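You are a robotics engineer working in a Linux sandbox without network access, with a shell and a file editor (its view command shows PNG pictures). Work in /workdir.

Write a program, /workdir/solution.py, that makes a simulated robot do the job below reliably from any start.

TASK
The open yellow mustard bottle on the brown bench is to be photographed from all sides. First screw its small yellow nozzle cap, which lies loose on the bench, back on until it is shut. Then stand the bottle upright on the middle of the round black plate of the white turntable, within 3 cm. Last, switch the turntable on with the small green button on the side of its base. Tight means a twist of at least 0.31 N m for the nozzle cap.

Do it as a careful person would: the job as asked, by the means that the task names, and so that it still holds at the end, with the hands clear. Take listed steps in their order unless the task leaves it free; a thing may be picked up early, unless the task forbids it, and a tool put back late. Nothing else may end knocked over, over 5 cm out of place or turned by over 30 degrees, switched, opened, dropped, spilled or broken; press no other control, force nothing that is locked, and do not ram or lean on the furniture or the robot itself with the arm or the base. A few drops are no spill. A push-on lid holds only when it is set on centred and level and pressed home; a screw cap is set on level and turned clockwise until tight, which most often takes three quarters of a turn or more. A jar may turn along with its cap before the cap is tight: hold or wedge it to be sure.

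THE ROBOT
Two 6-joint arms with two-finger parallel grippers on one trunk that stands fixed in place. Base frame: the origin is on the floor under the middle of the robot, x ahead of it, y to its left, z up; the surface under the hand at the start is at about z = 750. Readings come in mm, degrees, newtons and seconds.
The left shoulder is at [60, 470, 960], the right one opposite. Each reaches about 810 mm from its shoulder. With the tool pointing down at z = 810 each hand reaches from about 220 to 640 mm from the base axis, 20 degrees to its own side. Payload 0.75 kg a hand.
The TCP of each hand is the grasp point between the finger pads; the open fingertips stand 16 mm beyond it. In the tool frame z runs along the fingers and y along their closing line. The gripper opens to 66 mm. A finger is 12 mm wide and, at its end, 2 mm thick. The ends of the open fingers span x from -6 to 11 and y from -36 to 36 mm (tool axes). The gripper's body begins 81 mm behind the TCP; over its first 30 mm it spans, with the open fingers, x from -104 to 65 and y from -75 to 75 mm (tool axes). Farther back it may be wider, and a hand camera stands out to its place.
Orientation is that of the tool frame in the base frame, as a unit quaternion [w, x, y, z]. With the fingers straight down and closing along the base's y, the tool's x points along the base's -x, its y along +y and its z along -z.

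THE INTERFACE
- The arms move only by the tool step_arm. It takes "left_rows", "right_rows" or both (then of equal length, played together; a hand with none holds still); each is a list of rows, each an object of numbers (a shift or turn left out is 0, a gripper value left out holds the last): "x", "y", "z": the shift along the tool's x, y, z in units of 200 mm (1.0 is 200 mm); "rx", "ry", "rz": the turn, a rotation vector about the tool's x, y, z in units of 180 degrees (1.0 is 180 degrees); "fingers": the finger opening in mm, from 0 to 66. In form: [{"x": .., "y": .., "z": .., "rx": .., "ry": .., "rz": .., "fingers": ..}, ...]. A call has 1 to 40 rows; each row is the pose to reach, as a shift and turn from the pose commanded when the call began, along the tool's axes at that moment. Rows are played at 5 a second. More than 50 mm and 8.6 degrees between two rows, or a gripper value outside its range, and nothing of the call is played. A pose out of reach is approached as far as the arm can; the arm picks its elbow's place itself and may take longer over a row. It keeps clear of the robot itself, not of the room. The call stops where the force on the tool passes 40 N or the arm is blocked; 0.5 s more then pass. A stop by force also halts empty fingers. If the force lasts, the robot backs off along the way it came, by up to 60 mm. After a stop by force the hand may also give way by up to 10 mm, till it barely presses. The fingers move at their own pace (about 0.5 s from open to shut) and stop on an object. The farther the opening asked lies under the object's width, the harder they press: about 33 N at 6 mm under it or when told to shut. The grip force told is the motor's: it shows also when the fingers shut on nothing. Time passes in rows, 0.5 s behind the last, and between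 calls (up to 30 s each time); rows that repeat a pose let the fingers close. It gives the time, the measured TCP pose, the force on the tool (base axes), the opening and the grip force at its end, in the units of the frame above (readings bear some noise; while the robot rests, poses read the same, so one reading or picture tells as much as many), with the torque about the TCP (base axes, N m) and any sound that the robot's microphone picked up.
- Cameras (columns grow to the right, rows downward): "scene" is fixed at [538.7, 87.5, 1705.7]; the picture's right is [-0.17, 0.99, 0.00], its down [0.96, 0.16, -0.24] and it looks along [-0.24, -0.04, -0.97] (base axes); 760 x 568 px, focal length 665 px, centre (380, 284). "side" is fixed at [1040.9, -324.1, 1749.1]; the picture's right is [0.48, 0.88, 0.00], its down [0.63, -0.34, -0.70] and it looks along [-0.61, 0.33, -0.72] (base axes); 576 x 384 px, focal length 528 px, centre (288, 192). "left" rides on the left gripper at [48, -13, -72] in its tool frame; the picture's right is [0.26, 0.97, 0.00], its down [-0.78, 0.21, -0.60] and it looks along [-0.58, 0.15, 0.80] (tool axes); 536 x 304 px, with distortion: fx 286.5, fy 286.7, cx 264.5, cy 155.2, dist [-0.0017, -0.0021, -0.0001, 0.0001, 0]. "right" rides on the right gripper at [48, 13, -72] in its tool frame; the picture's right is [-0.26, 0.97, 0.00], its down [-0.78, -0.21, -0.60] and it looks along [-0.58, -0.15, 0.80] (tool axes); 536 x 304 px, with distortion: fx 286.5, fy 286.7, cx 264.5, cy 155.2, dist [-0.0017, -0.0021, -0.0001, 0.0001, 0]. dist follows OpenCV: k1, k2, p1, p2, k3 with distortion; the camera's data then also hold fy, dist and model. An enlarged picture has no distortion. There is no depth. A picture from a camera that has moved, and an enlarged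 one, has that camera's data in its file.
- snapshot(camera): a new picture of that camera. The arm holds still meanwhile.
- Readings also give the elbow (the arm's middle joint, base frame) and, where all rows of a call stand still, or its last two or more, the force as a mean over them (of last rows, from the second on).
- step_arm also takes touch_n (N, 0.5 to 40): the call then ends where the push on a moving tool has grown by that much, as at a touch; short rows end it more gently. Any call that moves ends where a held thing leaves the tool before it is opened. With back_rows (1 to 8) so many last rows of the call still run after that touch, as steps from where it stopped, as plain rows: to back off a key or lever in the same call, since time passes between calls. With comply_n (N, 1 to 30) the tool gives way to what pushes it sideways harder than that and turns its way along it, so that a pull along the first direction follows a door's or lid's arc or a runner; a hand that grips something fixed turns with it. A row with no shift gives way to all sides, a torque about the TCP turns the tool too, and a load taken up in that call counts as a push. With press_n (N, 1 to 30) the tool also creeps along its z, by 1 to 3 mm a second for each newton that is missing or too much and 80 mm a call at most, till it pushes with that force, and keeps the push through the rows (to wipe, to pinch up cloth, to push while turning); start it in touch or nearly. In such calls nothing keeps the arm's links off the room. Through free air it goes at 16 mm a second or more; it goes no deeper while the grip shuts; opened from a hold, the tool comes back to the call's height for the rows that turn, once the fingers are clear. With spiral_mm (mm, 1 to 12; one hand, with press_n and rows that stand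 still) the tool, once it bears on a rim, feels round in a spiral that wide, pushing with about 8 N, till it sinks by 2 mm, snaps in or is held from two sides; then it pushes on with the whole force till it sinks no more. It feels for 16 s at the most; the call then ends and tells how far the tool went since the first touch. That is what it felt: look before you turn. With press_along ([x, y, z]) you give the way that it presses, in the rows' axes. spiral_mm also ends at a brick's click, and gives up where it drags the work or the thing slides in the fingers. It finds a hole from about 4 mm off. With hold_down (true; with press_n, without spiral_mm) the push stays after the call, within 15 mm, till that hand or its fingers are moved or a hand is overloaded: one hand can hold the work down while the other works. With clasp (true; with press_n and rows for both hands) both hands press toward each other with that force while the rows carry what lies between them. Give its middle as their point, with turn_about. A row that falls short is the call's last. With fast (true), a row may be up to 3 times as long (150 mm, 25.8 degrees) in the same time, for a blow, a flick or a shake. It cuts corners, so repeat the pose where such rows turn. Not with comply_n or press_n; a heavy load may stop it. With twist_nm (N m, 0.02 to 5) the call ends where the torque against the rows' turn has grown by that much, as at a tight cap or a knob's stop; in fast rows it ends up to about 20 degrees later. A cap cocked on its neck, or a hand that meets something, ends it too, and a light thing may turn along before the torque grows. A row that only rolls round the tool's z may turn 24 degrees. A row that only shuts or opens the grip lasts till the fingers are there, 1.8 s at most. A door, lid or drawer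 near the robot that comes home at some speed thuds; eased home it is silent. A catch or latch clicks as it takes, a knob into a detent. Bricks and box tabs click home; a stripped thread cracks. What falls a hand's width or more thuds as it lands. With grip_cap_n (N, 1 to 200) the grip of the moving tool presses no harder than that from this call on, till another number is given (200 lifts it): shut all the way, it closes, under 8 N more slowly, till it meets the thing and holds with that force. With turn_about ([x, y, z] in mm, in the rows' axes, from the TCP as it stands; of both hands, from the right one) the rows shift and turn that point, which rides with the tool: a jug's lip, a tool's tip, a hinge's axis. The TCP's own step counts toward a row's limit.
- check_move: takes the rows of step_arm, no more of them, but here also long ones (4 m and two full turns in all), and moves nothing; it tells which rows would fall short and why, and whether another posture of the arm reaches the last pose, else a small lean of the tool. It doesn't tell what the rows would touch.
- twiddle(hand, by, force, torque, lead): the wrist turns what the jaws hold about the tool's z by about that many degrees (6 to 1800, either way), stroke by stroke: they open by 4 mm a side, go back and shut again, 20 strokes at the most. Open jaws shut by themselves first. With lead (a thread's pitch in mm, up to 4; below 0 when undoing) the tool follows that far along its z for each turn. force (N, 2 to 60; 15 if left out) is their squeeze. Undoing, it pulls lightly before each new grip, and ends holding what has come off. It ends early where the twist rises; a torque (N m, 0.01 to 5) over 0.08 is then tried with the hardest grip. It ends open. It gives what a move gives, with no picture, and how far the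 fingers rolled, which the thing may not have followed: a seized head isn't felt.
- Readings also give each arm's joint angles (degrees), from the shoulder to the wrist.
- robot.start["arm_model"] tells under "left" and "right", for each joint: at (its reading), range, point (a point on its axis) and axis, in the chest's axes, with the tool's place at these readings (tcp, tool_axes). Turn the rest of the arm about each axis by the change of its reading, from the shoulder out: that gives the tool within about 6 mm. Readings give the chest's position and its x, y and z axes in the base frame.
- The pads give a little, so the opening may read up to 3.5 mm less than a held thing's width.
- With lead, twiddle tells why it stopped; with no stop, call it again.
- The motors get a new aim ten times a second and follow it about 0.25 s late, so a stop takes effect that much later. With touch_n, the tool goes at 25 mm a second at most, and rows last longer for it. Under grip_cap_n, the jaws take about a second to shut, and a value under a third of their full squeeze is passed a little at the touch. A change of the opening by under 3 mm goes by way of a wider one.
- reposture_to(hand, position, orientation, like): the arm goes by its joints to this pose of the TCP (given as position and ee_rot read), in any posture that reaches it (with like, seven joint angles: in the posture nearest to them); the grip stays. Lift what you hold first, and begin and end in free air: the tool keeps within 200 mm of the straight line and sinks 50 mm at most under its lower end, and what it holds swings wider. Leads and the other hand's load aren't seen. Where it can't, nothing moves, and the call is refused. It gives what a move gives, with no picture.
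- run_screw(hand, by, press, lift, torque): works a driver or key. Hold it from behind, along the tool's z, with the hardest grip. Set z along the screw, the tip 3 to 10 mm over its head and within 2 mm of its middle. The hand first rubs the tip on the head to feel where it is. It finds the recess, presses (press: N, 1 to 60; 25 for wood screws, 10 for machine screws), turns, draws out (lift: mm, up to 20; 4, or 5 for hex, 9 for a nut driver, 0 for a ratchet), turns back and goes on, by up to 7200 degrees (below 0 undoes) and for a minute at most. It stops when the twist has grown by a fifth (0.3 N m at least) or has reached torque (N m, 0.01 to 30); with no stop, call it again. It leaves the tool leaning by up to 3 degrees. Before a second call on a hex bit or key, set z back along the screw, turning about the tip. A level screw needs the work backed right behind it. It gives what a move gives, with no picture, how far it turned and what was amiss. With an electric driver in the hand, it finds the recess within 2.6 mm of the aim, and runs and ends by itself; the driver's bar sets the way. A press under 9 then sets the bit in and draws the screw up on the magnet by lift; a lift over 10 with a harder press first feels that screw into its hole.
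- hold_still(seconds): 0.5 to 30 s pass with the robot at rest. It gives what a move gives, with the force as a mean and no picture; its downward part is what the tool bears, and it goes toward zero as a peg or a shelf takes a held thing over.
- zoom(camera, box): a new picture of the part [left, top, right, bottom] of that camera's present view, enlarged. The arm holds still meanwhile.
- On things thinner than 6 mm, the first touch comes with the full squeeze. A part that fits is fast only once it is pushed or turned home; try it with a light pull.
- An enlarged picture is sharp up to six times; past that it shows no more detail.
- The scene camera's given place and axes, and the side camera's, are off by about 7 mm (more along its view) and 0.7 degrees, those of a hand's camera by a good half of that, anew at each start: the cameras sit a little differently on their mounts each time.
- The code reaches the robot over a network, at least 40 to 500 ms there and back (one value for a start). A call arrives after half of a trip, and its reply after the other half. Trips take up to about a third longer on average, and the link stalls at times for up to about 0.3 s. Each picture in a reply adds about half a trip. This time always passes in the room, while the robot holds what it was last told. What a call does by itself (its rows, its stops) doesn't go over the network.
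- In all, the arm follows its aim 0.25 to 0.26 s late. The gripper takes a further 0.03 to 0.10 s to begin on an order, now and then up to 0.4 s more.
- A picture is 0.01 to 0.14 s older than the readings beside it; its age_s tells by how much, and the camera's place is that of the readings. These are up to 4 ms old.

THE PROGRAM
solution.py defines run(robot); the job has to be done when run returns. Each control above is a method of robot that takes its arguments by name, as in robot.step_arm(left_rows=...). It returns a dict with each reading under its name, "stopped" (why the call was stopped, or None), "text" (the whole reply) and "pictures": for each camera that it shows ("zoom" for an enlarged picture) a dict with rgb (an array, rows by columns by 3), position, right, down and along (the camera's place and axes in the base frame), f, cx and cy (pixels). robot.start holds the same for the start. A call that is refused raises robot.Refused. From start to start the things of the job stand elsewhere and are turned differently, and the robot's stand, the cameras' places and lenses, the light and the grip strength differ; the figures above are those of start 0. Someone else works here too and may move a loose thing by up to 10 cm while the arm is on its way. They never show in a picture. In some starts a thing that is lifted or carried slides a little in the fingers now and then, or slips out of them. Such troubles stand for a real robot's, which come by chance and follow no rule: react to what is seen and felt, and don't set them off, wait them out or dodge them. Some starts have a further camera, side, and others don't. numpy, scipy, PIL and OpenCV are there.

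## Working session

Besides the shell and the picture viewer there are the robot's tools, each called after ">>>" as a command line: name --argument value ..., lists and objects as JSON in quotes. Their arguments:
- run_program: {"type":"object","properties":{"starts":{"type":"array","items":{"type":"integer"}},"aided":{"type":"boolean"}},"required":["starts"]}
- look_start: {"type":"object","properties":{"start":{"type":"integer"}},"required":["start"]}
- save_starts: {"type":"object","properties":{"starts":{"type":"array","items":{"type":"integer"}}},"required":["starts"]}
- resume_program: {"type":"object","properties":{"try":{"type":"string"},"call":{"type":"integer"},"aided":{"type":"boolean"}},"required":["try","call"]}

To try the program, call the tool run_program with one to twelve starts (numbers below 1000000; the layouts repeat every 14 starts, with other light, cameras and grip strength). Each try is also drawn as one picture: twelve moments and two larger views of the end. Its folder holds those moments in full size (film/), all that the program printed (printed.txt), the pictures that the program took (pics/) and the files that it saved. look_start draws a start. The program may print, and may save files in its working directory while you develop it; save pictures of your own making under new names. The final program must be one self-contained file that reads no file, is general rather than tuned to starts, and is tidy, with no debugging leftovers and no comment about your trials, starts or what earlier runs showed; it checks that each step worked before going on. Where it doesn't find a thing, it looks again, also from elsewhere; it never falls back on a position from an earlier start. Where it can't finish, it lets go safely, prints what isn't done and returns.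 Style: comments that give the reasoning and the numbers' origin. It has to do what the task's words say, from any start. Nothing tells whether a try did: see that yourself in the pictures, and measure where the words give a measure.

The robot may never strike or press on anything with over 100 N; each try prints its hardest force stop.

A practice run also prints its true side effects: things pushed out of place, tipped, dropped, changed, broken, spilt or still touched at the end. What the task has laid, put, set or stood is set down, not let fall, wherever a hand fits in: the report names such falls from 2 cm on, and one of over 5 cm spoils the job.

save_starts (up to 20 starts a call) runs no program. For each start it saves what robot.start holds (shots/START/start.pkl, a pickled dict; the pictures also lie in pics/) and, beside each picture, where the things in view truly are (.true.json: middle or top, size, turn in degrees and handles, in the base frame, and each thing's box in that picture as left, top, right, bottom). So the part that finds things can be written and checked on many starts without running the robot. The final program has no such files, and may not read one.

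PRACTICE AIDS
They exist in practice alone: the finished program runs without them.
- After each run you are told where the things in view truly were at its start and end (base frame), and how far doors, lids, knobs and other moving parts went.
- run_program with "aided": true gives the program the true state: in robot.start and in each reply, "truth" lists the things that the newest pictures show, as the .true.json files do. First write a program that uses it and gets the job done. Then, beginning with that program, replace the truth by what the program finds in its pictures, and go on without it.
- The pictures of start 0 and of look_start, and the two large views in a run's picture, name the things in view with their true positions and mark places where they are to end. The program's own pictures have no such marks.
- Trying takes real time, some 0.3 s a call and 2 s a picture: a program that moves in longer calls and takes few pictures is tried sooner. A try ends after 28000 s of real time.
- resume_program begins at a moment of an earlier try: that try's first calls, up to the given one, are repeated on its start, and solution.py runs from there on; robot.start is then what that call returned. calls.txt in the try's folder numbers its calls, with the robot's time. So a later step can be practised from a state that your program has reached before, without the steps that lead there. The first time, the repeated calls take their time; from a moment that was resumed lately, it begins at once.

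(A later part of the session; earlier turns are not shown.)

```bash
cd /workdir && sed -n 800,1140p solution.py
```

```text
BOTTLE_BALLS = np.array([(x, 0, z, 27) for x in (-19, 19) for z in (22, 70, 115)], float)
PLATFORM_X, PLATFORM_Z = 175.0, 830.0  # the front edge of the robot's own platform, measured in the scene pictures
CLUTTER_Z = 870.0  # things of no known height are taken to be 12 cm high
TRAVEL_Z = 1060.0  # a swing sinks 50 mm at most and the hand reaches 70 mm under the TCP: this clears the bottle
AMPLE = 45.0  # more margin than this (mm) is no better: hand and scene camera together are off by up to so much
SCANT = -15.0  # down to this margin a plan is still tried if there is no better: the survey alone is often off by so much

HOLD_PITCH = 10.0  # so flat, the holding hand's bracket stays under and outside the other hand's camera
LOOK_BACK, LOOK_UP = 130.0, 35.0
SIGHT_BACK = 55.0  # from so far beside the bottle's axis, the right camera sees it from mouth to foot


def shifted(pose, shift):
    return pose[0] + shift, pose[1]


def aloft(pose, z=TRAVEL_Z):
    return np.r_[pose[0][:2], max(z, pose[0][2])], pose[1]


def apart(a, b):
    """The level distance between two poses."""
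    return np.linalg.norm((a[0] - b[0])[:2])


def backed(pose, back, up=0.0):
    """A hand's pose drawn back on the level, to the side its camera looks from, and raised."""
    ahead = np.cross(pose[1][:, 1], UP)
    return shifted(pose, up * UP - back * ahead / np.linalg.norm(ahead))


def facing(thing, heading):
    """The same upright thing, with its x turned to that heading about its own axis."""
    return thing[0], swing(UP, thing[1][:, 2]) @ turn(2, heading)


def neck(bottle, gap=0.0):
    """The bottle's pose, moved up its axis to that gap over its mouth."""
    return shifted(bottle, (BOTTLE.height + gap) * bottle[1][:, 2])


def heading_of(pose):
    """The heading of a thing's x, or of a hand that closes sideways."""
    return bearing(pose[1][:, 1]) - 90


def bottle_grip(bottle, pitch):
    """The hand's pose across the bottle's narrow width, coming along the bottle's x."""
    axes = bottle[1] @ tool_axes(0, pitch)
    height = np.interp(pitch, (25, 55), (84, 104))  # at the waist; higher for a steep hand, whose body must clear the neck
    return bottle[0] + height * bottle[1][:, 2] + 4 * axes[:, 2], axes


def cap_grip(cap, shape=CAP, heading=0.0, pitch=90.0):
    """The hand's pose across the cap's skirt, heading that far round from the cap's x."""
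    axes, skirt = cap[1] @ tool_axes(heading, pitch), SKIRT if shape is CAP else shape.height / 2
    # The fingertips, 10 mm wide and 16 beyond the TCP, stay 2 mm over the bench and pass the skirt's middle by 10 at most.
    depth = min((skirt - 2 - 5 * abs(np.cos(np.radians(pitch)))) / np.sin(np.radians(pitch)), 10)
    return cap[0] + skirt * cap[1][:, 2] - axes @ (PAD_X, 0, 16 - depth), axes


def broadside(bottle):
    """The bottle's pose with its y turned away from the right shoulder; the bias leaves more of the wrist's roll for screwing."""
    away = bearing(bottle[0] - SHOULDER["right"]) + 20
    return facing(bottle, away - 90 + wrap(heading_of(bottle) + 90 - away, 180))


def over(bottle, gap):
    """The right hand's pose for the cap at that gap over the mouth, its camera looking along the bottle's y."""
    return cap_grip(facing(neck(bottle, gap), heading_of(bottle) + 90))


def gate(bottle):
    """Where the right hand comes down to the bottle from: at travel height, nearer to its shoulder for want of reach."""
    position, axes = over(standing(bottle[0], heading_of(bottle)), 0)
    return aloft((position - 70 * level(bearing(position - SHOULDER["right"])), axes))


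def button_touch(button, pitch):
    axes = button[1] @ tool_axes(0, pitch)
    return button[0] - axes @ (1.0, 0.0, 16.0), axes


def button_way_in(touch):
    """Steeply down, since the hand's camera trails 80 mm behind the fingers and the platform may be near."""
    look = backed(touch, 60, 70)
    return [aloft(look), look, backed(touch, 28, 30), backed(touch, 20), touch]


def way_in(grip):
    look = backed(grip, LOOK_BACK, LOOK_UP)
    return [aloft(look), look, backed(grip, 70), grip]


def cap_way_in(grip):
    """Down along the fingers and in from the camera's side, which keeps the cap in the middle of the picture."""
    way = [shifted(grip, grip[1] @ (aside, 0, -back)) for aside, back in ((60, 130), (38, 52), (0, 22), (0, 0))]
    return [aloft(way[0])] + way


def cap_way_across(grip, last):
    """Low over the bench from one grip pose to another; the hand turns only while it points straight down."""
    turning = [(last[0] + 55 * UP, tool_axes(heading_of(pose), 90)) for pose in (grip, last)]
    return [shifted(grip, 40 * UP), *turning, shifted(last, 20 * UP)]


def cap_way_out(grip, bottle):
    """Straight up and across, no higher than the holding hand makes it: a cap that slips out should stay on the bench."""
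    goal = over(bottle, 65)
    return [shifted(grip, 40 * UP), aloft(grip, goal[0][2]), goal]


def placed(balls, pose):
    return np.c_[pose[0] + balls[:, :3] @ pose[1].T, balls[:, 3]]


def clearance(balls, posts):
    """The least gap between the balls and the upright posts (x, y, top, radius) or the robot's platform."""
    aside = np.linalg.norm(balls[:, None, :2] - posts[:, :2], axis=2) - posts[:, 3]
    gaps = np.hypot(np.maximum(aside, 0), np.maximum(balls[:, 2:3] - posts[:, 2], 0)).min(1, initial=np.inf)
    platform = np.hypot(np.maximum(balls[:, 0] - PLATFORM_X, 0), np.maximum(balls[:, 2] - PLATFORM_Z, 0))
    return (np.minimum(gaps, platform) - balls[:, 3]).min()


def strength(hand, pose):
    """The shoulder's margin for lifting the full bottle in this pose; 1 N m counts as 40 mm of reach."""
    q, wrist = inverse(hand, *pose), pose[0] - HAND * pose[1][:, 2] - SHOULDER[hand]
    out = level(bearing(wrist))
    levers = UPPER_ARM * np.sin(np.radians(q[1] + CRANK)), wrist @ out, (pose[0] - SHOULDER[hand]) @ out
    # Links and bottle as 0.8, 0.9 and 1.1 kg at elbow, wrist and TCP: the shoulder stalls at about 14 N m of that.
    return 40 * (13.9 - 9.81e-3 * np.dot((0.8, 0.9, 1.1), levers))


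def best(options, margin):
    """The first option of the greatest margin(option, beat), and that margin."""
    choice, most = None, -np.inf
    for option in options:
        value = margin(option, most)
        if value > most:
            choice, most = option, value
    return choice, most


def fan(heading, step, widest):
    """Headings to either side of one, nearest first."""
    return sorted(heading + np.arange(-widest, widest + 1, step), key=lambda h: abs(h - heading))


def as_posts(balls):
    return np.c_[balls[:, :2], balls[:, 2] + balls[:, 3], balls[:, 3]]


def clutter_posts(spots):
    return np.c_[spots, np.tile((CLUTTER_Z, 10), (len(spots), 1))]


class Layout:
    """What stands where, as the cameras saw it from afar; None for a thing that was not found."""

    def __init__(self, shape, failed):
        self.shape = shape  # the bottle's, open or shut
        self.failed = failed  # hand and orientation of each approach that ended in a setback
        self.bottle = self.cap = self.cap_shape = self.plate = self.bench = None
        self.clutter = self.unseen = np.empty((0, 2))  # spots at the bench's height
        self.views = []

    def add(self, view):
        """Look in this picture, and again in the earlier ones, for what is still missing; each find helps with the next."""
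        self.views.append((view, find_turntable(view)))
        plates = [plate for _, plate in self.views if plate is not None]
        # Two cameras disagree by up to 25 mm, so bottle and plate come from one picture where they can.
        for view, plate in sorted(self.views, key=lambda seen: seen[1] is None):
            if plates and self.bottle is None:
                self.plate = plates[0] if plate is None else plate
                self.bottle = find_bottle(view, self.shape, self.plate)
        for view, _ in self.views:
            if self.bottle is not None and self.cap is None:
                self.cap_shape, self.cap = find_cap(view, self.shape, self.bottle)
        for view, _ in self.views:
            if self.missing() == "bench":
                self.add_bench(view)

    def add_bench(self, view):
        """Whatever hides the bench and is not one of the job's things is clutter."""
        self.bench, spots = find_bench(view)
        rays = view.rays(view.project(np.c_[spots, np.full(len(spots), BENCH_Z)]))
        other = np.linalg.norm(spots - self.plate[0][:2], axis=1) > 165  # the base's corners lie 134 mm out, its shadow more
        for solid, pose in ((self.shape, self.bottle), (self.cap_shape, self.cap)):
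            if pose is not None and len(spots):
                other &= solid.graze(pose, view.origin, rays) > 0.025  # 25 mm, a metre off
        self.clutter = spots[other]
        spots = GRID[::15, ::15].reshape(-1, 2)
        self.unseen = spots[~view.shows(np.c_[spots, np.full(len(spots), BENCH_Z)])]

    def missing(self):
        """The first thing that has not been found, or None."""
        things = {"turntable": self.plate, "upright bottle": self.bottle, "cap": self.cap, "bench": self.bench}
        if self.shape is SHUT_BOTTLE:
            del things["cap"]
        return next((name for name, thing in things.items() if thing is None), None)

    def posts(self, bottle=None, cap=None, turntable=True):
        """The clutter and the turntable as posts, with the bottle and the cap if their poses are given."""
        posts = list(clutter_posts(self.clutter))
        if turntable:
            posts.append((*self.plate[0][:2], PLATE_Z, PLATE_RADIUS))
            posts += [(*(self.plate[0] + self.plate[1] @ (x, y, 0))[:2], BASE_Z, 42) for x in (-58, 58) for y in (-58, 58)]
        if bottle is not None:
            posts += [(*(bottle[0] + x * bottle[1][:, 0])[:2], bottle[0][2] + self.shape.height, 27) for x in (-19, 19)]
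        if cap is not None:
            posts.append((*cap[0][:2], cap[0][2] + CAP.height, 19))
        return np.array(posts).reshape(-1, 4)

    def ease(self, hand, poses, posts, load=None, beat=-np.inf, like=None):
        """The least margin, of reach, joint range and room, along straight moves through these poses.

        A degree counts as 2 mm. `load` is balls in tool axes. The wrist is pitched as it is in the pose `like`, or in the
        first one. The answer comes early once it is no more than `beat`.
        """
        balls = HAND_BALLS if load is None else np.r_[HAND_BALLS, load]
        q = alike(hand, poses[0], inverse(hand, *(like or poses[0])))
        # One failure may be chance. An approach that has failed again is left for when there is no other.
        failures = sum(name == hand and between(axes, poses[0][1]) < 12 for name, axes in self.failed)
        least = AMPLE if failures < 2 else 2 / failures
        for start, end in zip(poses[:1] + poses, poses):
            for pose in path(start, end, 45, 15):
                before, q = q, alike(hand, pose, q)
                reach = UPPER_ARM + FOREARM - np.linalg.norm(pose[0] - HAND * pose[1][:, 2] - SHOULDER[hand])
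                # A straight wrist is avoided like a joint's end, and so is any place where a joint has to whirl round.
                joints = min((q - RANGES[:, 0]).min(), (RANGES[:, 1] - q).min(), abs(q[4]), 75 - abs(q - before).max())
                least = min(least, reach, 2 * joints, clearance(placed(balls, pose), posts))
                if least <= beat:
                    return least
        return least

    def ends(self):
        """The bottle's pose with its x toward either end."""
        return [facing(self.bottle, heading_of(self.bottle) + flip) for flip in (0, 180)]

    def cap_pick(self, bottle):
        """The cap's pose, turned as the right hand best takes it while the left holds the bottle, and the margin."""
        if self.cap is None:
            return None, AMPLE
        posts = np.r_[self.posts(bottle), as_posts(placed(HAND_BALLS, bottle_grip(bottle, HOLD_PITCH)))]
        broad = broadside(bottle)

        def margin(cap, beat):
            grip = cap_grip(cap)
            *rise, goal = cap_way_out(grip, broad)
            least = self.ease("right", rise[::-1] + cap_way_in(grip)[::-1], posts, beat=beat)
            return min(least, self.ease("right", [rise[-1], goal], self.posts(), beat=beat)) if least > beat else least

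        return best([facing(self.cap, heading) for heading in fan(heading_of(broad) + 90, 25, 150)], margin)

    def inside(self, place):
        """How far a place is from the bench's edge."""
        return cv2.pointPolygonTest(self.bench, (float(place[0]), float(place[1])), True)

    def cap_move(self):
        """How the right hand best stands the cap up out of the bottle's way: its heading, pitch and last pose; or None."""
        # Tilted, the hand sweeps wide and low, so it also keeps off what lies beyond the picture's edge.
        posts, shape = np.r_[self.posts(self.bottle), clutter_posts(self.unseen)], self.cap_shape
        # To the right of where both hands reach; 140 mm of room let the hand take it any way round.
        places = sorted(product(range(300, 421, 20), range(-260, -159, 20)), key=lambda p: apart(standing(p), self.cap))
        place, _ = best(places, lambda p, _: min(self.inside(p) + 70, clearance(np.array([[*p, BENCH_Z, 0]]), posts), 140))

        def margin(option, beat):
            cap, heading, pitch, last = option
            grip = cap_grip(cap, shape, heading, pitch)
            if abs(wrap(heading_of(last) - heading_of(grip))) > 150:  # near half a turn, the wrist might go the other way round
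                return -np.inf
            poses = cap_way_in(grip) + cap_way_across(grip, last) + [last, aloft(last)]
            return self.ease("right", poses, posts, beat=max(beat, 5), like=grip)

        def easiest(cap, grips, ends):
            """Each grip is a heading and the pitches for taking and for setting down; `ends` are the cap's last headings."""
            way, value = best([(cap, heading, pitch, cap_grip(standing(place, end), shape, heading, last_pitch))
                               for end in ends for heading, pitch, last_pitch in grips], margin)
            return way[1:] if value > 5 else None

        def righting(cap):
            """Under 48 degrees the hand would meet the bench, so it turns the cap by 80; from there it tips onto its foot."""
            return easiest(cap, [(180, 52, 132), (0, 128, 48)], fan(heading_of(cap), 45, 180))

        shifts = [(heading, pitch, pitch) for pitch in (90, 60, 120) for heading in range(0, 360, 30 if shape is CAP else 180)]
        if shape is CAP:
            return easiest(self.cap, shifts, fan(0, 45, 180)) if apart(standing(place), self.cap) > 50 else None
        # To right it the hand has to come from the nozzle's side, and if it cannot, it first lays the cap so that it can.
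        return righting(self.cap) or easiest(self.cap, shifts, [h for h in range(0, 360, 30) if righting(standing(place, h))])

    def holding(self, bottle, beat=-np.inf):
        """The margin for the left hand to hold the bottle there, coming along its x, while the right works over it."""
        foot = min(self.inside(ball) - 27 for ball in placed(BOTTLE_BALLS[::3], bottle))
        hold, broad = bottle_grip(bottle, HOLD_PITCH), broadside(bottle)
        work = [over(broad, 65), gate(broad), backed(over(broad, 85), SIGHT_BACK)]
        least = min(foot, strength("left", hold), self.ease("right", work, self.posts(), beat=beat))
        if least > beat:
            least = min(least, self.ease("left", way_in(hold)[::-1], self.posts(cap=self.cap), beat=beat))
        return least

    def capping(self):
        """The bottle's and the cap's poses, turned for capping it where it stands, and the margin."""
        bottle, margin = best(self.ends(), self.holding)
        cap, cap_margin = self.cap_pick(bottle)
        return bottle, cap, min(margin, cap_margin)

    def workplaces(self):
        """The best places for capping the bottle, as (pose, margin)."""
        found = []
        for place in product(np.arange(290, 521, 20), np.arange(-260, 61, 20)):
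            radial = bearing(place - SHOULDER["left"][:2])
            bottle, value = best([standing(place, h) for h in fan(radial, 15, 30)], self.holding)
            if value > 10:
                room = clearance(placed(BOTTLE_BALLS, bottle), self.posts(cap=self.cap))
                found.append((bottle, min(value, room, self.cap_pick(bottle)[1])))
        return sorted(found, key=lambda place: (-place[1], np.linalg.norm(place[0][0] - self.bottle[0])))[:40]

    def plate_places(self):
        """The plate's middle with the bottle turned any way, least turned from how the left arm would bring it first."""
        swept = bearing(self.plate[0] - SHOULDER["left"]) - bearing(self.bottle[0] - SHOULDER["left"])
        return [(standing(self.plate[0], h, PLATE_Z), AMPLE) for h in fan(heading_of(self.bottle) + swept, 15, 90)]

    def button_presses(self):
        """For each side of the base that a hand can reach, nearest the robot first: button pose, hand and pitch."""
        posts, presses = self.posts(self.bottle, turntable=False), []
        for heading in fan(heading_of(self.plate), 90, 90):
            plate = facing(self.plate, heading)
            button = shifted(plate, plate[1] @ BUTTON)
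            (hand, pitch), margin = best(product(("left", "right"), (55, 45, 62)), lambda option, beat: self.ease(
                option[0], button_way_in(button_touch(button, option[1]))[::-1], posts, beat=beat))
            if margin > 2 * SCANT:  # the last of the way goes by the hand's camera, where the survey's error does not count
                presses.append((button, hand, pitch))
        return presses

    def move_for(self, goals):
        """The easiest way to bring the bottle to one of the goals (pose, margin), and its margin.

        The way is a hand, its pitch, the bottle's pose, how far it is slid toward the hand, the lift and the goal.
        """
        others, everything = self.posts(cap=self.cap), self.posts(self.bottle, self.cap)
        pitches = (55, 70, 40, 25, 10) if self.shape is BOTTLE else (40, 25, 10)  # a steep hand would meet the nozzle
```

```bash
cd /workdir && sed -n 1140,1490p solution.py
```

```text
        pitches = (55, 70, 40, 25, 10) if self.shape is BOTTLE else (40, 25, 10)  # a steep hand would meet the nozzle
        grips = []
        for hand, pitch, start in product(("left", "right"), pitches, self.ends()):
            grip = bottle_grip(start, pitch)
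            balls = placed(BOTTLE_BALLS, start)
            load = np.c_[(balls[:, :3] - grip[0]) @ grip[1], balls[:, 3]]
            way = way_in(grip)[::-1]
            reached = min(self.ease(hand, way[:3], others), self.ease(hand, way[2:], everything, like=grip))
            # Far out the shoulder cannot lift the bottle, so the bench bears it for the first part of the way.
            slide, value = best((0, 40, 80, 120), lambda slide, _: min(
                reached, strength(hand, backed(grip, slide)),
                self.ease(hand, [backed(grip, slide / 2), backed(grip, slide)], others, load, like=grip) if slide else AMPLE))
            grips.append((hand, pitch, start, slide, load, value))

        def margin(option, beat):
            (hand, pitch, start, slide, load, grip_margin), (goal, goal_margin), lift = option
            cost = lift / 5  # carried low, it falls less far if it slips
            least, rise = min(grip_margin, goal_margin), goal[0][2] - start[0][2]
            if least - cost <= beat or lift < rise + 30:
                return -np.inf
            grip, last = bottle_grip(start, pitch), bottle_grip(goal, pitch)
            carried = [backed(grip, slide, lift), shifted(last, (lift - rise) * UP)]
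            least = min(least, strength(hand, last))
            # Low over the plate it is where it belongs, so only the hand's room counts for a move on the plate.
            for poses, balls in ((carried, load if start[0][2] < PLATE_Z else None), (carried[1:] + way_in(last)[::-1], None)):
                if least - cost > beat:
                    least = min(least, self.ease(hand, poses, others, balls, beat + cost, like=grip))
            return least - cost

        grips.sort(key=lambda grip: -grip[-1])
        goals = [(facing(goal, heading_of(goal) + flip), value) for goal, value in goals for flip in (0, 180)]
        option, value = best(product(grips, goals, (30, 90, 140)), margin)
        if option is None:
            return None, value
        grip, (goal, _), lift = option
        return (*grip[:4], lift, goal), value + lift / 5


# ---------------------------------------------------------------- a hand with its camera

OPEN = 66.0  # the gripper's widest


def composed(outer, inner):
    """A pose given in the frame of another, in the frame of that other."""
    return outer[0] + outer[1] @ inner[0], outer[1] @ inner[1]


def inverted(pose):
    return -pose[0] @ pose[1], pose[1].T


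class Hand(Arm):
    """An arm steered by its own camera.

    The motors' readings are off by centimetres and degrees, but by nearly the same over a short way. So a thing is
    located in the frame of the readings, and located again at every step toward it.
    """

    def __init__(self, session, hand):
        super().__init__(session, hand)
        self.mount = None  # the camera's true place less its given one, in tool axes
        self.first_view = self.in_tool_axes(View(session.robot.start["pictures"][hand]))
        self.grip = None  # the opening at which the fingers closed on something
        self.way_out = []  # poses that lead clear of the things on the bench
        self.surprise = None  # where a thing was last found far from its expected place

    def look(self):
        """A new view from the hand's camera, in the frame of the readings."""
        return self.session.view(self.hand, self.pose[1] @ self.mount)

    def in_tool_axes(self, view):
        position, axes = self.pose
        view.origin, view.axes = (view.origin - position) @ axes, axes.T @ view.axes
        return view

    def locate(self, solid, guess, doubt):
        """Look for the thing near its expected pose. Far from there, somebody has moved it and the plan is void."""
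        name, view = "cap" if solid in (CAP, FALLEN_CAP) else "bottle", self.look()
        pose = find_near(view, solid, guess, doubt)
        # Close up, glare and shadow can spoil the outline; an estimate from a step before stands if it is still all yellow.
        if pose is None and doubt[0] < 10 and yellow_share(view, solid, guess) > 0.85:
            return guess
        if pose is None:
            raise Setback(f"the {self.hand} camera does not find the {name}")
        if apart(pose, guess) > 10 + 1.5 * doubt[0]:
            # Found in the same odd place again after a fresh survey, it has not been moved: the readings are that far off.
            before, self.surprise = self.surprise, pose
            if before is None or apart(pose, before) > 15 or apart(pose, guess) > 80:
                raise Setback(f"the {name} is not where it was seen before")
        return pose

    def check_arrival(self, pose, stopped):
        if stopped:
            raise Setback(f"the {self.hand} arm was stopped: {stopped}")
        position, axes = self.pose  # friction alone leaves it up to 20 mm and 3 degrees off
        if np.linalg.norm(position - pose[0]) > 35 or between(axes, pose[1]) > 10:
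            raise Setback(f"the {self.hand} arm did not get where it was sent")

    def go(self, pose, **options):
        self.check_arrival(pose, self.move(*pose, **options))

    def swing_to(self, pose, like=None):
        """To a pose at travel height, with the wrist pitched as it will be in the pose `like`."""
        self.withdraw()
        for _ in range(3):  # the robot searches for its way by chance, and does not always find it
            stopped = self.repose(*pose, alike(self.hand, pose, inverse(self.hand, *(like or pose))))
            if not stopped or "nothing moved" not in stopped:
                break
        self.check_arrival(pose, stopped)

    def retrace(self):
        while self.way_out:
            self.go(self.way_out.pop(0), step=20)

    def withdraw(self):
        """Out from among the things and up to travel height."""
        self.retrace()
        if self.pose[0][2] < TRAVEL_Z - 30:
            self.move(*aloft(self.pose))

    def park(self):
        """Beside the bench, out of every fixed camera's way. The floor there is the second background for the mount."""
        side = -SENSE[self.hand]
        pose = np.array([260.0, 520.0 * side, TRAVEL_Z + 20]), tool_axes(15 * side, 90)
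        if np.linalg.norm(self.pose[0] - pose[0]) > 60:
            self.swing_to(pose)
        if self.mount is None:
            self.mount = mount_error([self.first_view, self.in_tool_axes(self.session.view(self.hand))])

    def toward(self, goal, seen, heading):
        """A goal found from a thing as seen, which truly stands upright at that heading.

        The wrist's errors turn the camera but hardly the way that the arm moves, so the way is turned back by them.
        """
        at = self.pose[0]
        return at + turn(2, heading) @ seen[1].T @ (goal[0] - at), goal[1]

    def steer(self, aim, within, degrees, tries=6):
        """Correct the pose until aim(), which looks, asks for less than `within` (mm, tool axes) and those degrees."""
        for attempt in range(tries + 1):
            position, axes = aim()
            at, at_axes = self.pose
            miss, twist = (position - at) @ at_axes, to_rotvec(axes @ at_axes.T)
            if (abs(miss) <= within).all() and np.linalg.norm(twist) <= degrees:
                return True
            if attempt == tries:
                return False
            if np.linalg.norm(miss) > 8:
                self.go((position, axes))
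            else:
                # What is nearly right is left alone, so that the sticky shoulder is not jerked loose for it.
                self.nudge(at_axes @ np.where(abs(miss) > 0.5 * np.asarray(within), miss, 0), twist)

    def close(self, narrowest, widest, thing):
        """Shut the fingers, which must stop at the thing's width."""
        opening = self.fingers(0)
        if not narrowest < opening < widest:
            self.fingers(OPEN)
            raise Setback(f"the {self.hand} fingers did not close on the {thing}")
        self.grip = opening

    @property
    def holds(self):
        """Whether the fingers are still as far apart as when they closed, less the 3.5 mm of the pads' give and some more."""
        return self.grip is not None and self.read("opening") > self.grip - 6

    def carry(self, pose, **options):
        self.go(pose, step=12, **options)
        if not self.holds:
            raise Setback(f"the {self.hand} hand's load has slipped")

    def touch_down(self, most, push, step=6.0):
        """Sink, by `most` mm at the most, until the command is `push` mm farther under the reading than in free air.

        The force reading is too rough for this. A millimetre of push is worth 1 N far out and 4 N near the shoulder.
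        """
        q = self.joints
        sinking = np.sign(wrap(inverse(self.hand, *shifted(self.pose, -5 * UP), q) - q))
        free = self.pose[0][2] - min(self.command[0][2], forward(self.hand, q + self.sag + sinking * self.band)[0][2])
        for _ in range(int((most + push + free - self.pose[0][2] + self.command[0][2]) / step) + 1):
            stopped = self.nudge(-step * UP)
            if stopped or self.pose[0][2] - self.command[0][2] > free + push:
                return

    def let_go(self):
        """Open with the arm at ease, so that it does not spring."""
        self.bear(False)
        self.relax()
        self.fingers(OPEN)
        self.grip = None


# ---------------------------------------------------------------- the job

TIGHT = 0.31  # N m
AMPLY_TIGHT = TIGHT + 0.24  # the wrist's friction makes single readings scatter by 0.1 N m
ON_CENTRE = 30.0  # mm
# What the fingers may read on the 37 mm cap (the bare neck has 31) and on the 49 to 53 mm of the bottle's body.
CAP_WIDTHS, BOTTLE_WIDTHS = (33, 41), (43, 58)


class Job:
    def __init__(self, robot):
        self.session = Session(robot)
        self.hands = {name: Hand(self.session, name) for name in ("left", "right")}
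        self.left, self.right = self.hands.values()
        self.cameras = [camera for camera in ("scene", "side") if camera in robot.start["pictures"]]
        self.seated = self.tight = self.centred = self.turning = False
        self.screwed = 0.0  # degrees since the cap was seated
        self.approach, self.failed = None, []  # hand and orientation of the newest approach, and of those that failed

    def come(self, hand, high, like=None):
        self.approach = hand.hand, high[1]
        hand.swing_to(high, like)

    # ------------------------------------------------------------ looking

    def views(self):
        """Pictures of the bench, as many as are asked for: from the fixed cameras, then from the hands."""
        for camera in self.cameras:
            yield self.session.view(camera)
        # Between its fingers a hand's camera sees a strip of the bench some 200 mm wide.
        for aside, hand in product((170.0, 70.0, 270.0), (self.right, self.left)):
            side = -SENSE[hand.hand]
            hand.swing_to((np.array([250.0, aside * side, TRAVEL_Z + 60]), tool_axes(-25 * side, 95)))
            view = hand.look()
            hand.park()
            yield view

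    def survey(self):
        for hand in (self.right, self.left):
            hand.park()
        layout = Layout(SHUT_BOTTLE if self.seated else BOTTLE, self.failed)
        for view in self.views():
            layout.add(view)
            if not layout.missing():
                break
        else:
            if layout.missing() == "cap":  # it may sit on the neck, where the right hand will look next
                self.seated = True
            raise Setback(f"no camera finds the {layout.missing()}")
        if layout.cap is not None and not self.tight:
            self.seated, layout.shape = False, BOTTLE
        return layout

    def turns(self, layout):
        """Whether the bottle has turned since that survey; switched on, the plate goes round once in 15 s."""
        for seconds in (1.0, 2.5):  # two waits, since the bottle looks the same after half a turn
            self.session.call("hold_still", seconds=seconds)
            turned = wrap(heading_of(self.survey().bottle) - heading_of(layout.bottle), 180)
            if abs(turned) > 12:
                return True
        return False

    # ------------------------------------------------------------ the bottle

    def grasp_bottle(self, hand, shape, bottle, pitch):
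        """Close the hand on the bottle, coming along its x; returns its pose in the frame of the hand's readings."""
        high, look, _, grip = way_in(bottle_grip(bottle, pitch))
        heading = heading_of(bottle)

        def goal(back, up=0.0):
            return hand.toward(backed(bottle_grip(bottle, pitch), back, up), bottle, heading)

        def aim(back, up=0.0, doubt=spread(6, 6, 2, 3)):
            nonlocal bottle
            bottle = hand.locate(shape, bottle, doubt)
            return goal(back, up)

        self.come(hand, high, grip)
        hand.go(look)
        hand.way_out = [look]
        hand.go(aim(100, 10, spread(30, 15, 4, 5)))
        hand.go(aim(70))
        if not hand.steer(lambda: aim(70), (8, 3, 8), 2.5):
            raise Setback("the hand does not line up with the bottle")
        hand.way_out = [goal(LOOK_BACK, LOOK_UP)]
        hand.go(goal(35), step=12)
        hand.go(aim(0, 0, spread(4, 3, 1, 1)), step=12)
        hand.close(*BOTTLE_WIDTHS, "bottle")
        return bottle

    def slid(self, hand, shape, firm, sunk):
        """How far the held bottle has sunk in the fingers from the pose `firm`; at the last look it had by `sunk`."""
        view = hand.look()
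        now = find_near(view, shape, shifted(firm, -sunk * UP), spread(3, 25, 4, 2))
        if now is not None:
            drop = firm[0][2] - now[0][2]
        else:  # either in deep shade, or so far down that it hangs by its shoulder, 60 mm over the waist
            drop = 0.0 if warm_share(view, shape, firm) > 0.88 else 60.0
        # The fingers tell it too: some 25 mm over the waist the bottle is 3 mm wider.
        return max(drop, 25.0) if hand.read("opening") > hand.grip + 1.2 else drop

    def centre(self, hand, bottle):
        """Bring the held bottle, which is about there, over the plate's middle as the scene camera sees the two."""
        # The readings' error changes by up to 25 mm on the way here, and somebody may have moved the turntable.
        # The side camera is no help: it looks so flatly that it takes an error of height for one of place.
        view = self.session.view("scene")
        plate, seen = find_turntable(view), find_near(view, SHUT_BOTTLE, bottle, spread(25, 3, 1.5, 8))
        if plate is not None and seen is not None:
            miss = (plate[0] - SHUT_BOTTLE.middle(seen)) * (1, 1, 0)
            if 6 < np.linalg.norm(miss) < 130:
                hand.carry(shifted(hand.pose, miss))

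    def move_bottle(self, layout, way):
        name, pitch, start, slide, lift, goal = way
        hand = self.hands[name]
        seen = self.grasp_bottle(hand, layout.shape, start, pitch)
        grip, spin = hand.pose, turn(2, heading_of(goal) - heading_of(start))
        end = seen[0] + goal[0] - start[0] + spin @ (grip[0] - seen[0]), spin @ grip[1]
        held, sunk = composed(inverted(grip), seen), 0.0

        def carry(pose, most=np.inf):
            """In short stretches, the hand raised by as much as its camera sees the bottle sink in the fingers."""
            nonlocal sunk
            for stage in path(shifted(hand.pose, -sunk * UP), pose, 40, 20):
                hand.carry(shifted(stage, sunk * UP))
                drop = self.slid(hand, layout.shape, composed(hand.pose, held), sunk)
                if drop > most:
                    raise Setback("the bottle slides in the fingers")
                if drop > sunk + 6:  # so near, the fit is good to about 5 mm
                    sunk = drop
                    hand.carry(shifted(stage, sunk * UP))

        try:
            for stage in path(grip, backed(grip, slide), 40, 20) if slide else ():
                hand.carry(stage, free=False)
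            hand.bear(True)
            carry(backed(grip, slide, lift), most=20)  # farther, the fingers would be near its shoulder: better take it anew
            hover = (lift - goal[0][2] + start[0][2]) * UP
            carry(shifted(end, hover))
            if goal[0][2] == PLATE_Z:
                self.centre(hand, shifted(goal, hover))
        except Setback:
            if hand.holds and hand.loaded and apart(hand.pose, backed(grip, slide)) > 20:
                carry(backed(grip, slide, lift))  # where it came from, there is room to stand it
            raise
        finally:
            if hand.read("opening") > 20:
                hand.touch_down(lift + 30, 14)
            hand.let_go()
            hand.way_out = [backed(hand.pose, LOOK_BACK, LOOK_UP)]

    # ------------------------------------------------------------ the cap

    def sight(self, shape, bottle):
        """The bottle as the empty right hand sees it from its working posture; this tells how that hand truly leans."""
        hand = self.right
        self.come(hand, gate(bottle))
        hand.way_out = [gate(bottle)]
```

```bash
cd /workdir && sed -n 1490,1815p solution.py
```

```text
        hand.way_out = [gate(bottle)]
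        for gap, doubt in ((85, spread(30, 15, 4, 5)), (55, spread(6, 6, 3, 3)), (35, spread(4, 4, 2, 2))):
            hand.go(backed(over(bottle, gap), SIGHT_BACK))
            bottle = hand.locate(shape, bottle, doubt)
        return bottle

    def grasp_cap(self, cap, shape=CAP, heading=0.0, pitch=90.0):
        """Close the right hand on the cap's skirt; returns the cap's pose in tool axes."""
        hand, spin = self.right, 0.1 if shape is CAP else 10  # upright, it looks the same however it is turned

        def way():
            return cap_way_in(cap_grip(cap, shape, heading, pitch))

        def aim(stage):
            nonlocal cap
            cap = hand.locate(shape, cap, spread(6, 6, 3, spin))
            return hand.toward(way()[stage], cap, heading_of(cap))

        high, look, *_, grip = way()
        self.come(hand, high, grip)
        hand.go(look)
        cap = hand.locate(shape, cap, spread(30, 15, 3, spin))
        hand.go(way()[2])
        hand.go(aim(3), step=15)
        hand.go(aim(4), step=8)
        hand.steer(lambda: aim(4), (1.5, 2.5, 2.2), 1.5 if shape is CAP else 5)
        hand.close(*CAP_WIDTHS, "cap")
        return composed(inverted(hand.pose), hand.locate(shape, cap, spread(3, 3, 1, spin)))

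    def move_cap(self, layout, way):
        """Stand the cap, which has fallen over or is too near the bottle, in a better place."""
        hand, (heading, pitch, last) = self.right, way
        self.grasp_cap(layout.cap, layout.cap_shape, heading, pitch)
        error = hand.pose[0] - cap_grip(layout.cap, layout.cap_shape, heading, pitch)[0]
        try:
            for stage in cap_way_across(hand.pose, shifted(last, error)):
                hand.carry(stage)
        finally:
            if hand.holds:
                hand.touch_down(70, 3, step=3)
            hand.let_go()

    def see_both(self, cap, bottle, across, height):
        """The poses of cap and bottle, fitted to their joint outline in the right camera; the bottle's is off by so much."""
        view = self.right.look()
        points = np.concatenate([np.empty((0, 2))] + [outline(view, blob, 220) for blob in blobs(view.yellow, 400)[:3]])
        if len(points) < 25:
            raise Setback("the right camera sees neither cap nor bottle")
        # The cap may have slid or tipped since the last look, and before a first look the bottle may have been moved.
        # Its foot is hidden, so its lean stays as it was sighted.
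        shifts = [np.zeros(3)] + [28 * level(heading) for heading in range(0, 360, 60) if across > 10]
        fits = [fit_outline(view, points, (CAP, cap, spread(2, 5, 15, 0.1)),
                            (BOTTLE, shifted(bottle, shift), spread(across, height, 0.02, 2)), coarse=max(across, 6))
                for shift in shifts]
        (cap, bottle), share = max(fits, key=lambda fit: fit[1])
        if share < 0.55 or min(yellow_share(view, BOTTLE, bottle), yellow_share(view, CAP, cap)) < 0.85:
            raise Setback("the right camera does not find the cap over the bottle")
        return cap, bottle

    def seat_cap(self, held, bottle):
        """Set the held cap over the bottle's neck; returns the bottle's pose."""
        hand, heading = self.right, heading_of(bottle)

        def above(gap):
            axes = gate(bottle)[1]
            axes = swing(axes @ held[1][:, 2], bottle[1][:, 2]) @ axes
            return hand.toward((neck(bottle, gap)[0] - axes @ held[0], axes), bottle, heading)

        def see(across, height):
            """Look; returns the cap's foot from the mouth, in the bottle's axes."""
            nonlocal bottle, held
            if not hand.holds:
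                raise Setback("the cap has slipped from the fingers")
            cap, bottle = self.see_both(composed(hand.pose, held), bottle, across, height)
            held = composed(inverted(hand.pose), cap)
            return (cap[0] - neck(bottle)[0]) @ bottle[1]

        def aim(gap, across, height):
            see(across, height)
            return above(gap)

        def seated():
            # On the rim the cap seems 1 mm down; much deeper than its seat, it would be beside the neck.
            *aside, height = see(3, 1)
            return -SEAT_DEPTH - 4 < height < -SEAT_DEPTH + 1.7 and np.hypot(*aside) < 6

        hand.way_out = [over(bottle, 65), gate(bottle)]
        hand.go(aim(40, 12, 3), step=12)
        for _ in range(3):
            hand.go(aim(20, 4, 2), step=8)
            hand.steer(lambda: aim(20, 4, 1), (2, 2, 6), 1.5)
            hand.go(above(8), step=6)
            hand.steer(lambda: aim(8, 3, 1), (1.2, 1.2, 5), 1.5)
            hand.touch_down(25, 5)
            if seated():
                return bottle
            hand.play([hand.command] * 3, press_n=5, spiral_mm=4)
            hand.command = hand.pose
            if seated():
                return bottle
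            hand.go(shifted(hand.pose, 15 * UP), step=6)
        raise Setback("the cap does not go over the neck")

    def fetch_cap(self, cap, bottle):
        """Bring the cap from the bench onto the neck and end gripping it squarely; returns the bottle's pose."""
        hand = self.right
        held = self.grasp_cap(cap)
        home, way_back = hand.pose, []
        *rise, goal = cap_way_out(home, bottle)
        try:
            for stage in rise:
                hand.carry(stage)
                way_back.insert(0, stage)
                firm = composed(hand.pose, held)
                now = find_near(hand.look(), CAP, firm, spread(3, 8, 10, 0.1))
                if now is not None and firm[0][2] - now[0][2] > 4:  # of the 10 mm of skirt between the fingers
                    raise Setback("the cap slides in the fingers")
            hand.carry(goal)
            way_back.insert(0, goal)
            bottle = self.seat_cap(held, bottle)
        except Setback:
            if hand.read("opening") > 5:  # put it back, also if it only hangs by its nozzle
                hand.way_out = way_back
                with suppress(Setback):
                    hand.retrace()
                hand.touch_down(hand.pose[0][2] - home[0][2] + 20, 3, step=3)
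            raise
        self.seated, self.screwed = True, 0.0
        # After a slip the fingertips have too little of the 12 mm skirt, or the wrist's axis is not the thread's.
        square = over(bottle, -SEAT_DEPTH)
        if hand.pose[0][2] > square[0][2] + 3.5 or between(hand.pose[1], square[1]) > 6:
            hand.let_go()
            return self.grip_seated_cap(bottle)
        return bottle

    def reach_seated_cap(self, bottle):
        hand = self.right
        self.come(hand, gate(bottle))
        hand.way_out = [over(bottle, 65), gate(bottle)]
        self.seated = False  # until the fingers have proved it
        for gap, doubt in ((65, spread(10, 3, 0.02, 2)), (35, spread(4, 2, 0.02, 2)), (15, spread(3, 1, 0.02, 1))):
            hand.go(over(bottle, gap), step=12)
            bottle = hand.locate(SHUT_BOTTLE, bottle, doubt)
        bottle = self.grip_seated_cap(bottle)
        self.seated = True
        return bottle

    def grip_seated_cap(self, bottle):
        """Close the open right hand, which is just over it, squarely round the cap on the neck, and bear on it a little."""
        hand, heading, cap = self.right, heading_of(bottle), neck(bottle, -SEAT_DEPTH)

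        def aim():
            nonlocal cap, bottle
            cap, bottle = self.see_both(cap, bottle, 3, 1)
            return hand.toward(shifted(over(bottle, 0), cap[0] - neck(bottle)[0]), bottle, heading)

        hand.steer(aim, (1.5, 1.5, 2), 2)
        hand.close(*CAP_WIDTHS, "cap")
        hand.touch_down(4, 3)
        return bottle

    def stroke(self, running):
        """Turn the gripped cap clockwise until it is tight or the wrist is near its end; returns the greatest twist.

        The readings hold the wrist's own friction too, so twists count from those in `running`, where the cap ran free.
        """
        hand, twists, creep = self.right, [0.0, 0.0], 0
        # The wrist ends at 175 degrees, and fingers that close further are rolling off the cap.
        while hand.joints[5] < 165 and hand.read("opening") > hand.grip - 1.2 and len(twists) < 45:
            before = hand.joints[5]
            # Against a tight cap the wrist gains 0.18 N m a degree and stops 0.25 s late: at a degree a row that is 0.2 N m.
            stopped = hand.roll(1.0, 1.0) if creep else hand.roll(min(20, 168 - before), 1.0, twist_nm=0.15)
            self.screwed += hand.joints[5] - before
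            twist = -np.dot(hand.read("wrist_torque"), hand.pose[1][:, 2])
            if stopped or twist > 0.25:
                creep = 7
            elif creep:
                creep -= 1
            else:
                running.append(twist)
            twists.append(twist - np.median(running))
            if np.mean(twists[-2:]) > AMPLY_TIGHT:
                break
        return np.convolve(twists, (0.5, 0.5)).max()

    def screw(self, bottle):
        """Turn the gripped cap until it is tight, taking it anew by sight for each stroke."""
        hand, running, bound, firm = self.right, [0.1], False, False
        for _ in range(10):
            start = hand.joints[5]
            most = self.stroke(running)
            if most > TIGHT and self.screwed < 200 and not bound:
                # Shut takes three quarters of a turn or more, so it is cocked. Turned back and let go, it rights itself.
                bound, self.screwed = True, self.screwed - hand.joints[5] + start
                hand.roll(start - hand.joints[5], 4.0)
            elif most > AMPLY_TIGHT or (most > TIGHT + 0.07 and firm):  # a weak grip slips early, so it must prove it twice
                return
            else:
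                firm = most > TIGHT + 0.07
            hand.let_go()
            hand.roll(start - hand.joints[5], 8.0)
            bottle = self.grip_seated_cap(bottle)
        raise Setback("the cap does not get tight")

    def make_room(self, layout, margin):
        """Move the bottle or the cap, if that raises this margin for capping; False if it does not."""
        way, better = layout.move_for(layout.workplaces())
        helps = way is not None and better > max(margin + 8, SCANT)
        if layout.cap_shape is FALLEN_CAP or (layout.cap_shape is CAP and margin < 0 and not helps):
            cap_way = layout.cap_move()
            if cap_way is not None:
                self.move_cap(layout, cap_way)
                return True
        if helps:
            self.move_bottle(layout, way)
        return helps

    def shut_bottle(self, layout):
        bottle, cap, margin = layout.capping()
        fallen = layout.cap_shape is FALLEN_CAP
        if (margin < 12 or fallen) and self.make_room(layout, margin):
            return
        if margin < SCANT or fallen:
            raise Setback("there is no room for the hands to get at bottle and cap")
        seen = self.sight(layout.shape, broadside(bottle))
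        self.right.park()
        self.grasp_bottle(self.left, layout.shape, bottle, HOLD_PITCH)
        self.left.touch_down(10, 5)
        self.screw(self.reach_seated_cap(seen) if self.seated else self.fetch_cap(cap, seen))
        self.tight = True

    # ------------------------------------------------------------ the button

    def press_button(self, layout):
        for button, name, pitch in layout.button_presses():
            hand, touch = self.hands[name], button_touch(button, pitch)
            high, look, *_ = button_way_in(touch)
            self.come(hand, high, touch)
            hand.go(look)
            button = find_button(hand.look(), button)
            if button is not None:
                break
            hand.park()
        else:
            raise Setback("the green button is on no side of the base that a hand reaches")

        def aim(back, up=0.0):
            nonlocal button
            button = find_button(hand.look(), button)
            if button is None:
                raise Setback("the green button is lost from view")
            return backed(button_touch(button, pitch), back, up)

        # Shut fingers hide the button, so they stay open until the hand is lined up.
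        _, look, near, *_ = button_way_in(button_touch(button, pitch))
        hand.way_out = [look]
        hand.go(near, step=15)
        hand.go(aim(22, 2), step=10)
        hand.steer(lambda: aim(20), (3.5, 3, 3.5), 3, tries=4)
        hand.fingers(0)
        hand.go(backed(button_touch(button, pitch), 12), step=6)
        # The button gives at about 4 N and the turntable slides away at 8, so the push ends at the click.
        for _ in range(14):
            if self.session.heard("click") or hand.nudge(2 * button[1][:, 0]):
                break
        hand.way_out.insert(0, backed(hand.pose, 25, 5))
        if not self.session.heard("click"):
            raise Setback("the button did not click")

    # ------------------------------------------------------------ the whole

    def clear(self):
        """Open both hands, whose loads have been set down, and take them away."""
        for hand in (self.right, self.left):
            with suppress(Setback):
                if hand.grip is not None:
                    hand.let_go()
                hand.withdraw()
                if hand.read("opening") < OPEN - 5:
                    hand.fingers(OPEN)

    def advance(self):
        """Take the step that a fresh look calls for; False if there is none left."""
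        layout = self.survey()
        if not self.tight:
            self.shut_bottle(layout)
            return True
        off_centre = apart(layout.bottle, layout.plate)
        self.turning = off_centre < PLATE_RADIUS and self.turns(layout)
        self.centred = off_centre < ON_CENTRE - (3 if self.turning else 10)  # the rest is for the camera's error
        if self.centred and self.turning:
            return False
        if self.centred or self.turning:  # a turning plate is stopped before the bottle is set right
            self.press_button(layout)
            return True
        way, margin = layout.move_for(layout.plate_places())
        if way is not None and margin > SCANT:
            self.move_bottle(layout, way)
        elif off_centre < ON_CENTRE - 3:  # near enough, since it cannot be bettered
            self.press_button(layout)
        else:
            raise Setback("no hand can bring the bottle to the plate")
        return True


def run(robot):
    job = Job(robot)
    stuck = Counter()  # setbacks that came before a hand had even set out
    for _ in range(20):  # without setbacks it takes five or six steps
        job.approach = None
        try:
            if not job.advance():
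                break
        except Setback as setback:
            print(f"Setback: {setback}.")
            if job.approach is None:
                stuck[str(setback)] += 1
            else:
                job.failed.append(job.approach)
        job.clear()
        if 3 in stuck.values():
            break
    for done, step in ((job.tight, "the cap is not screwed tight"), (job.centred, "the bottle is not on the plate's middle"),
                       (job.turning, "the turntable is not switched on")):
        if not done:
            print(f"Not done: {step}.")
```

```bash
cd /workdir && cmp solution.py runs/056_start240/solution.py && cp solution.py tmp/final_v11.py && cat build.sh && ./build.sh && wc -l solution.py && cat tmp/res.py && cat src/dev.py
```

```text
#!/bin/bash
# ./build.sh [final | extra.py]
cd /workdir
if [ "$1" = final ]; then cat src/[a-z]_*.py | grep -v '# DEV$' > solution.py
else cat src/[a-z]_*.py src/dev.py $1 > solution.py; fi
python3 -m py_compile solution.py && wc -l solution.py; rm -rf __pycache__
1922 solution.py
1922 solution.py
import sys,glob,re
for d in sorted(glob.glob(f'/workdir/runs/{sys.argv[1]}_*'), key=lambda d:int(d.split('start')[-1])):
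    L=open(d+'/log.txt').read().split('\n'); print('==',d.split('/')[-1], open(d+'/printed.txt').read().strip().replace('\n',' | ')[-400:])
    out=[]
    for i,l in enumerate(L):
        n=l.split(']')[0][1:]; r=l.split(']',1)[-1].strip()
        if r.startswith('capping'): out.append('cm'+r.split()[-1])
        elif r.startswith('move'): w=r.split(); out.append(f'{n}:mv {w[1][0]}{w[2]} s{w[4]} l{w[5]}')
        elif r.startswith('SETBACK'): out.append(f'{n}:SB')
        elif r.startswith('off centre'): out.append('oc'+r.split()[-1])
        elif r.startswith('press '): out.append(f'{n}:press')
        elif r.startswith('TEXT'):
            t=r.split(' ',2)[2]
            if 'torque grew' in t: continue
            out.append(f'{n}:'+('spiral' if 'first touch' in t else t[:70]))
        elif r.startswith('tight') or r.startswith('T tight'):
            p=L[i-1].split(); out.append(f"{n}:tight {p[p.index('roll')+1]} {p[p.index('tw')+1]}")
    print('  ',', '.join(out))


# ---- dev helpers
import pickle
from PIL import Image
np.set_printoptions(suppress=True, linewidth=200, precision=1, legacy="1.25")
DEV = {'n': 0, 'log': open('log.txt', 'w', buffering=1), 'calls': 0}
def dlog(*a): print(f"[{DEV['calls']}]", *a, file=DEV['log'])
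def dstart(job):
    s = job.session; DEV['aided'] = 'truth' in s.robot.start; call = s.call
    def counted(control, **k):
        o = call(control, **k); DEV['calls'] += 1
        ex = [l for l in o['text'].split('\n') if l.strip() and not l.startswith(('left', 'right', 'chest', 'time', 'truth', 'It is', 'picture'))]
        ex = [l for l in ex if not l.startswith('stops so far')]
        if ex and control != 'snapshot' and control != 'zoom': dlog('   TEXT', control, ' | '.join(ex)[:300])
        if 'pictures' in o and o['pictures']: DEV['last'] = o
        return o
    s.call = counted
def dmove(a, pose, stopped):
    dlog('   mv', a.hand[0], a.pose[0], 'err', a.pose[0] - pose[0], to_rotvec(a.pose[1] @ pose[1].T), 'q', np.round(a.joints).astype(int), a.read('opening'), stopped or '')
def dtruth(s, tag, show=('nozzle cap', 'mustard bottle')):
    if not DEV['aided']: return dlog('  ', tag)
    T = {}
    for cam in ('side', 'scene', 'right'):
        if cam in s.robot.start['pictures'] or cam != 'side':
            try: o = s.call('snapshot', camera=cam)
            except Exception: continue
            for t in o.get('truth') or []: T.setdefault(t['name'], t)
            if all(n in T for n in show): break
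    dlog('   T', tag, ' | '.join(f"{n[:3]} {T[n]['centre']} y{T[n]['yaw']} t{T[n]['tilt']}" for n in show if n in T), np.subtract(T[show[0]]['centre'], T[show[1]]['centre']) if all(n in T for n in show) else ''); return T
def ddraw(view, things, name, points=()):
    im = view.rgb.clip(0, 255).astype(np.uint8); a = np.radians(np.arange(0, 360, 8))
    for solid, pose in things:
        if solid is FALLEN_CAP: pose = composed(pose, (UP * 18.5 - 6 * solid.axes[:, 2], solid.axes)); solid = CAP
        for part in solid.parts:
            for z, l, w, p in part.T[[0, len(part.T) // 2, -1]]:
                c, sn = np.cos(a), np.sin(a); P = np.c_[l * np.sign(c) * abs(c) ** (2 / p), w * np.sign(sn) * abs(sn) ** (2 / p), 0 * a + z]
                for u in view.project(pose[0] + P @ pose[1].T): cv2.circle(im, tuple(np.clip(u, -999, 9999).astype(int).tolist()), 0, (0, 0, 255))
    for u in points: cv2.circle(im, tuple(u.astype(int).tolist()), 0, (255, 0, 0))
    Image.fromarray(im).save(name)
def dfit(view, solid, found, guess, doubt):
    n = DEV['calls']; b = max(found, key=lambda f: f[0]) if found else None
    ddraw(view, [(solid, b[1])] if b else [], f'f{n:03d}.png')
    pickle.dump({'pic': DEV['last']['pictures'], 'origin': view.origin, 'solid': [BOTTLE, CAP, SHUT_BOTTLE, FALLEN_CAP].index(solid), 'guess': guess, 'doubt': doubt, 'found': b}, open(f'f{n:03d}.pkl', 'wb'))
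    dlog('    fit', 'cap' if solid is CAP else 'fallen' if solid is FALLEN_CAP else 'bottle', [round(float(f[0]), 2) for f in found], *((b[1][0], 'up', b[1][1][:2, 2] * 57.3, 'hd', round(heading_of(b[1]))) if b else ()))
def dfit2(view, things, share, points):
    n = DEV['calls']; ddraw(view, things, f'f{n:03d}.png', points); (_, c), (_, b) = things
    pickle.dump({'pic': DEV['last']['pictures'], 'origin': view.origin, 'poses': (c, b)}, open(f'f{n:03d}.pkl', 'wb'))
    neck = b[0] + 160 * b[1][:, 2]
    dlog('    fit2', round(float(share), 2), 'neck', neck, 'up', b[1][:2, 2] * 57.3, 'hd', round(heading_of(b)), 'cap-neck', c[0] - neck, 'capup', c[1][:2, 2] * 57.3, 'capmid-botmid', CAP.middle(c) - BOTTLE.middle(b))

def dbutton(view, width, area):
    n = DEV['calls']; Image.fromarray(view.rgb.clip(0, 255).astype(np.uint8)).save(f'f{n:03d}.png')
    dlog('    button w', round(float(width), 1), 'aspect', round(float(area / width ** 2), 2))
def dparts(s, tag=''):
    if not DEV['aided']: return
    T = {}
    for cam in ('left', 'scene'):
        for t in s.call('snapshot', camera=cam).get('truth') or []: T.setdefault(t['name'], t)
    dlog('   T', tag, *[(n, T[n].get('centre'), T[n].get('now')) for n in ('turntable button', 'turntable plate') if n in T])
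def dsurvey(view, L):
    n = DEV['calls']; ddraw(view, [(s, p) for s, p in ((L.shape, L.bottle), (L.cap_shape, L.cap)) if p is not None], f'f{n:03d}.png', view.project(np.c_[L.clutter, np.full(len(L.clutter), 750.)]))
    pickle.dump({'pic': DEV['last']['pictures'], 'origin': view.origin}, open(f'f{n:03d}.pkl', 'wb'))
    dlog('survey', *[None if p is None else (p[0].round(), round(heading_of(p))) for p in (L.bottle, L.cap, L.plate)], 'FALLEN' * (L.cap_shape is FALLEN_CAP), len(L.clutter))
```

>>> run_program --starts '[240]'

```text
start 240: the program ran to its end; ended at 423 s after 297 calls; force stops 0; side effects: none; picture: runs/057_start240/film.png
truly, at the start (base frame, mm): mustard bottle middle [510.0, -114.0, 830.0], turned 180.0 degrees; photo turntable top [470.0, 150.0, 797.0], turned 0.0 degrees; turntable button middle [373.0, 92.0, 769.0], slid to -0.0 (shut 0.0, open 2.0); turntable plate middle [470.0, 150.0, 793.0], turned to -0.0 degrees (shut 0.0, open 90.0); photo turntable middle [470.0, 150.0, 768.0], turned -90.0 degrees; nozzle cap middle [400.0, -100.0, 767.0], turned 180.0 degrees; battery pack middle [576.0, 150.0, 769.0], turned -90.0 degrees
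truly, at the end (base frame, mm): mustard bottle middle [470.0, 137.0, 877.0], turned -140.0 degrees; photo turntable top [470.0, 150.0, 797.0], turned -71.0 degrees; turntable button middle [373.0, 92.0, 769.0], slid to -0.0 (shut 0.0, open 2.0); nozzle cap middle [470.0, 137.0, 966.0], turned 59.0 degrees
truly, parts that move: turntable button slides from 0 (shut) to 2 (open) mm: -0 at the start, -0 to 1.6 on the way, -0 at the end; turntable plate turns from 0 (shut) to 90 (open) degrees: -0 at the start, -1.1 to 175.1 on the way, 175.1 at the end
Setback: the bottle slides in the fingers.
```

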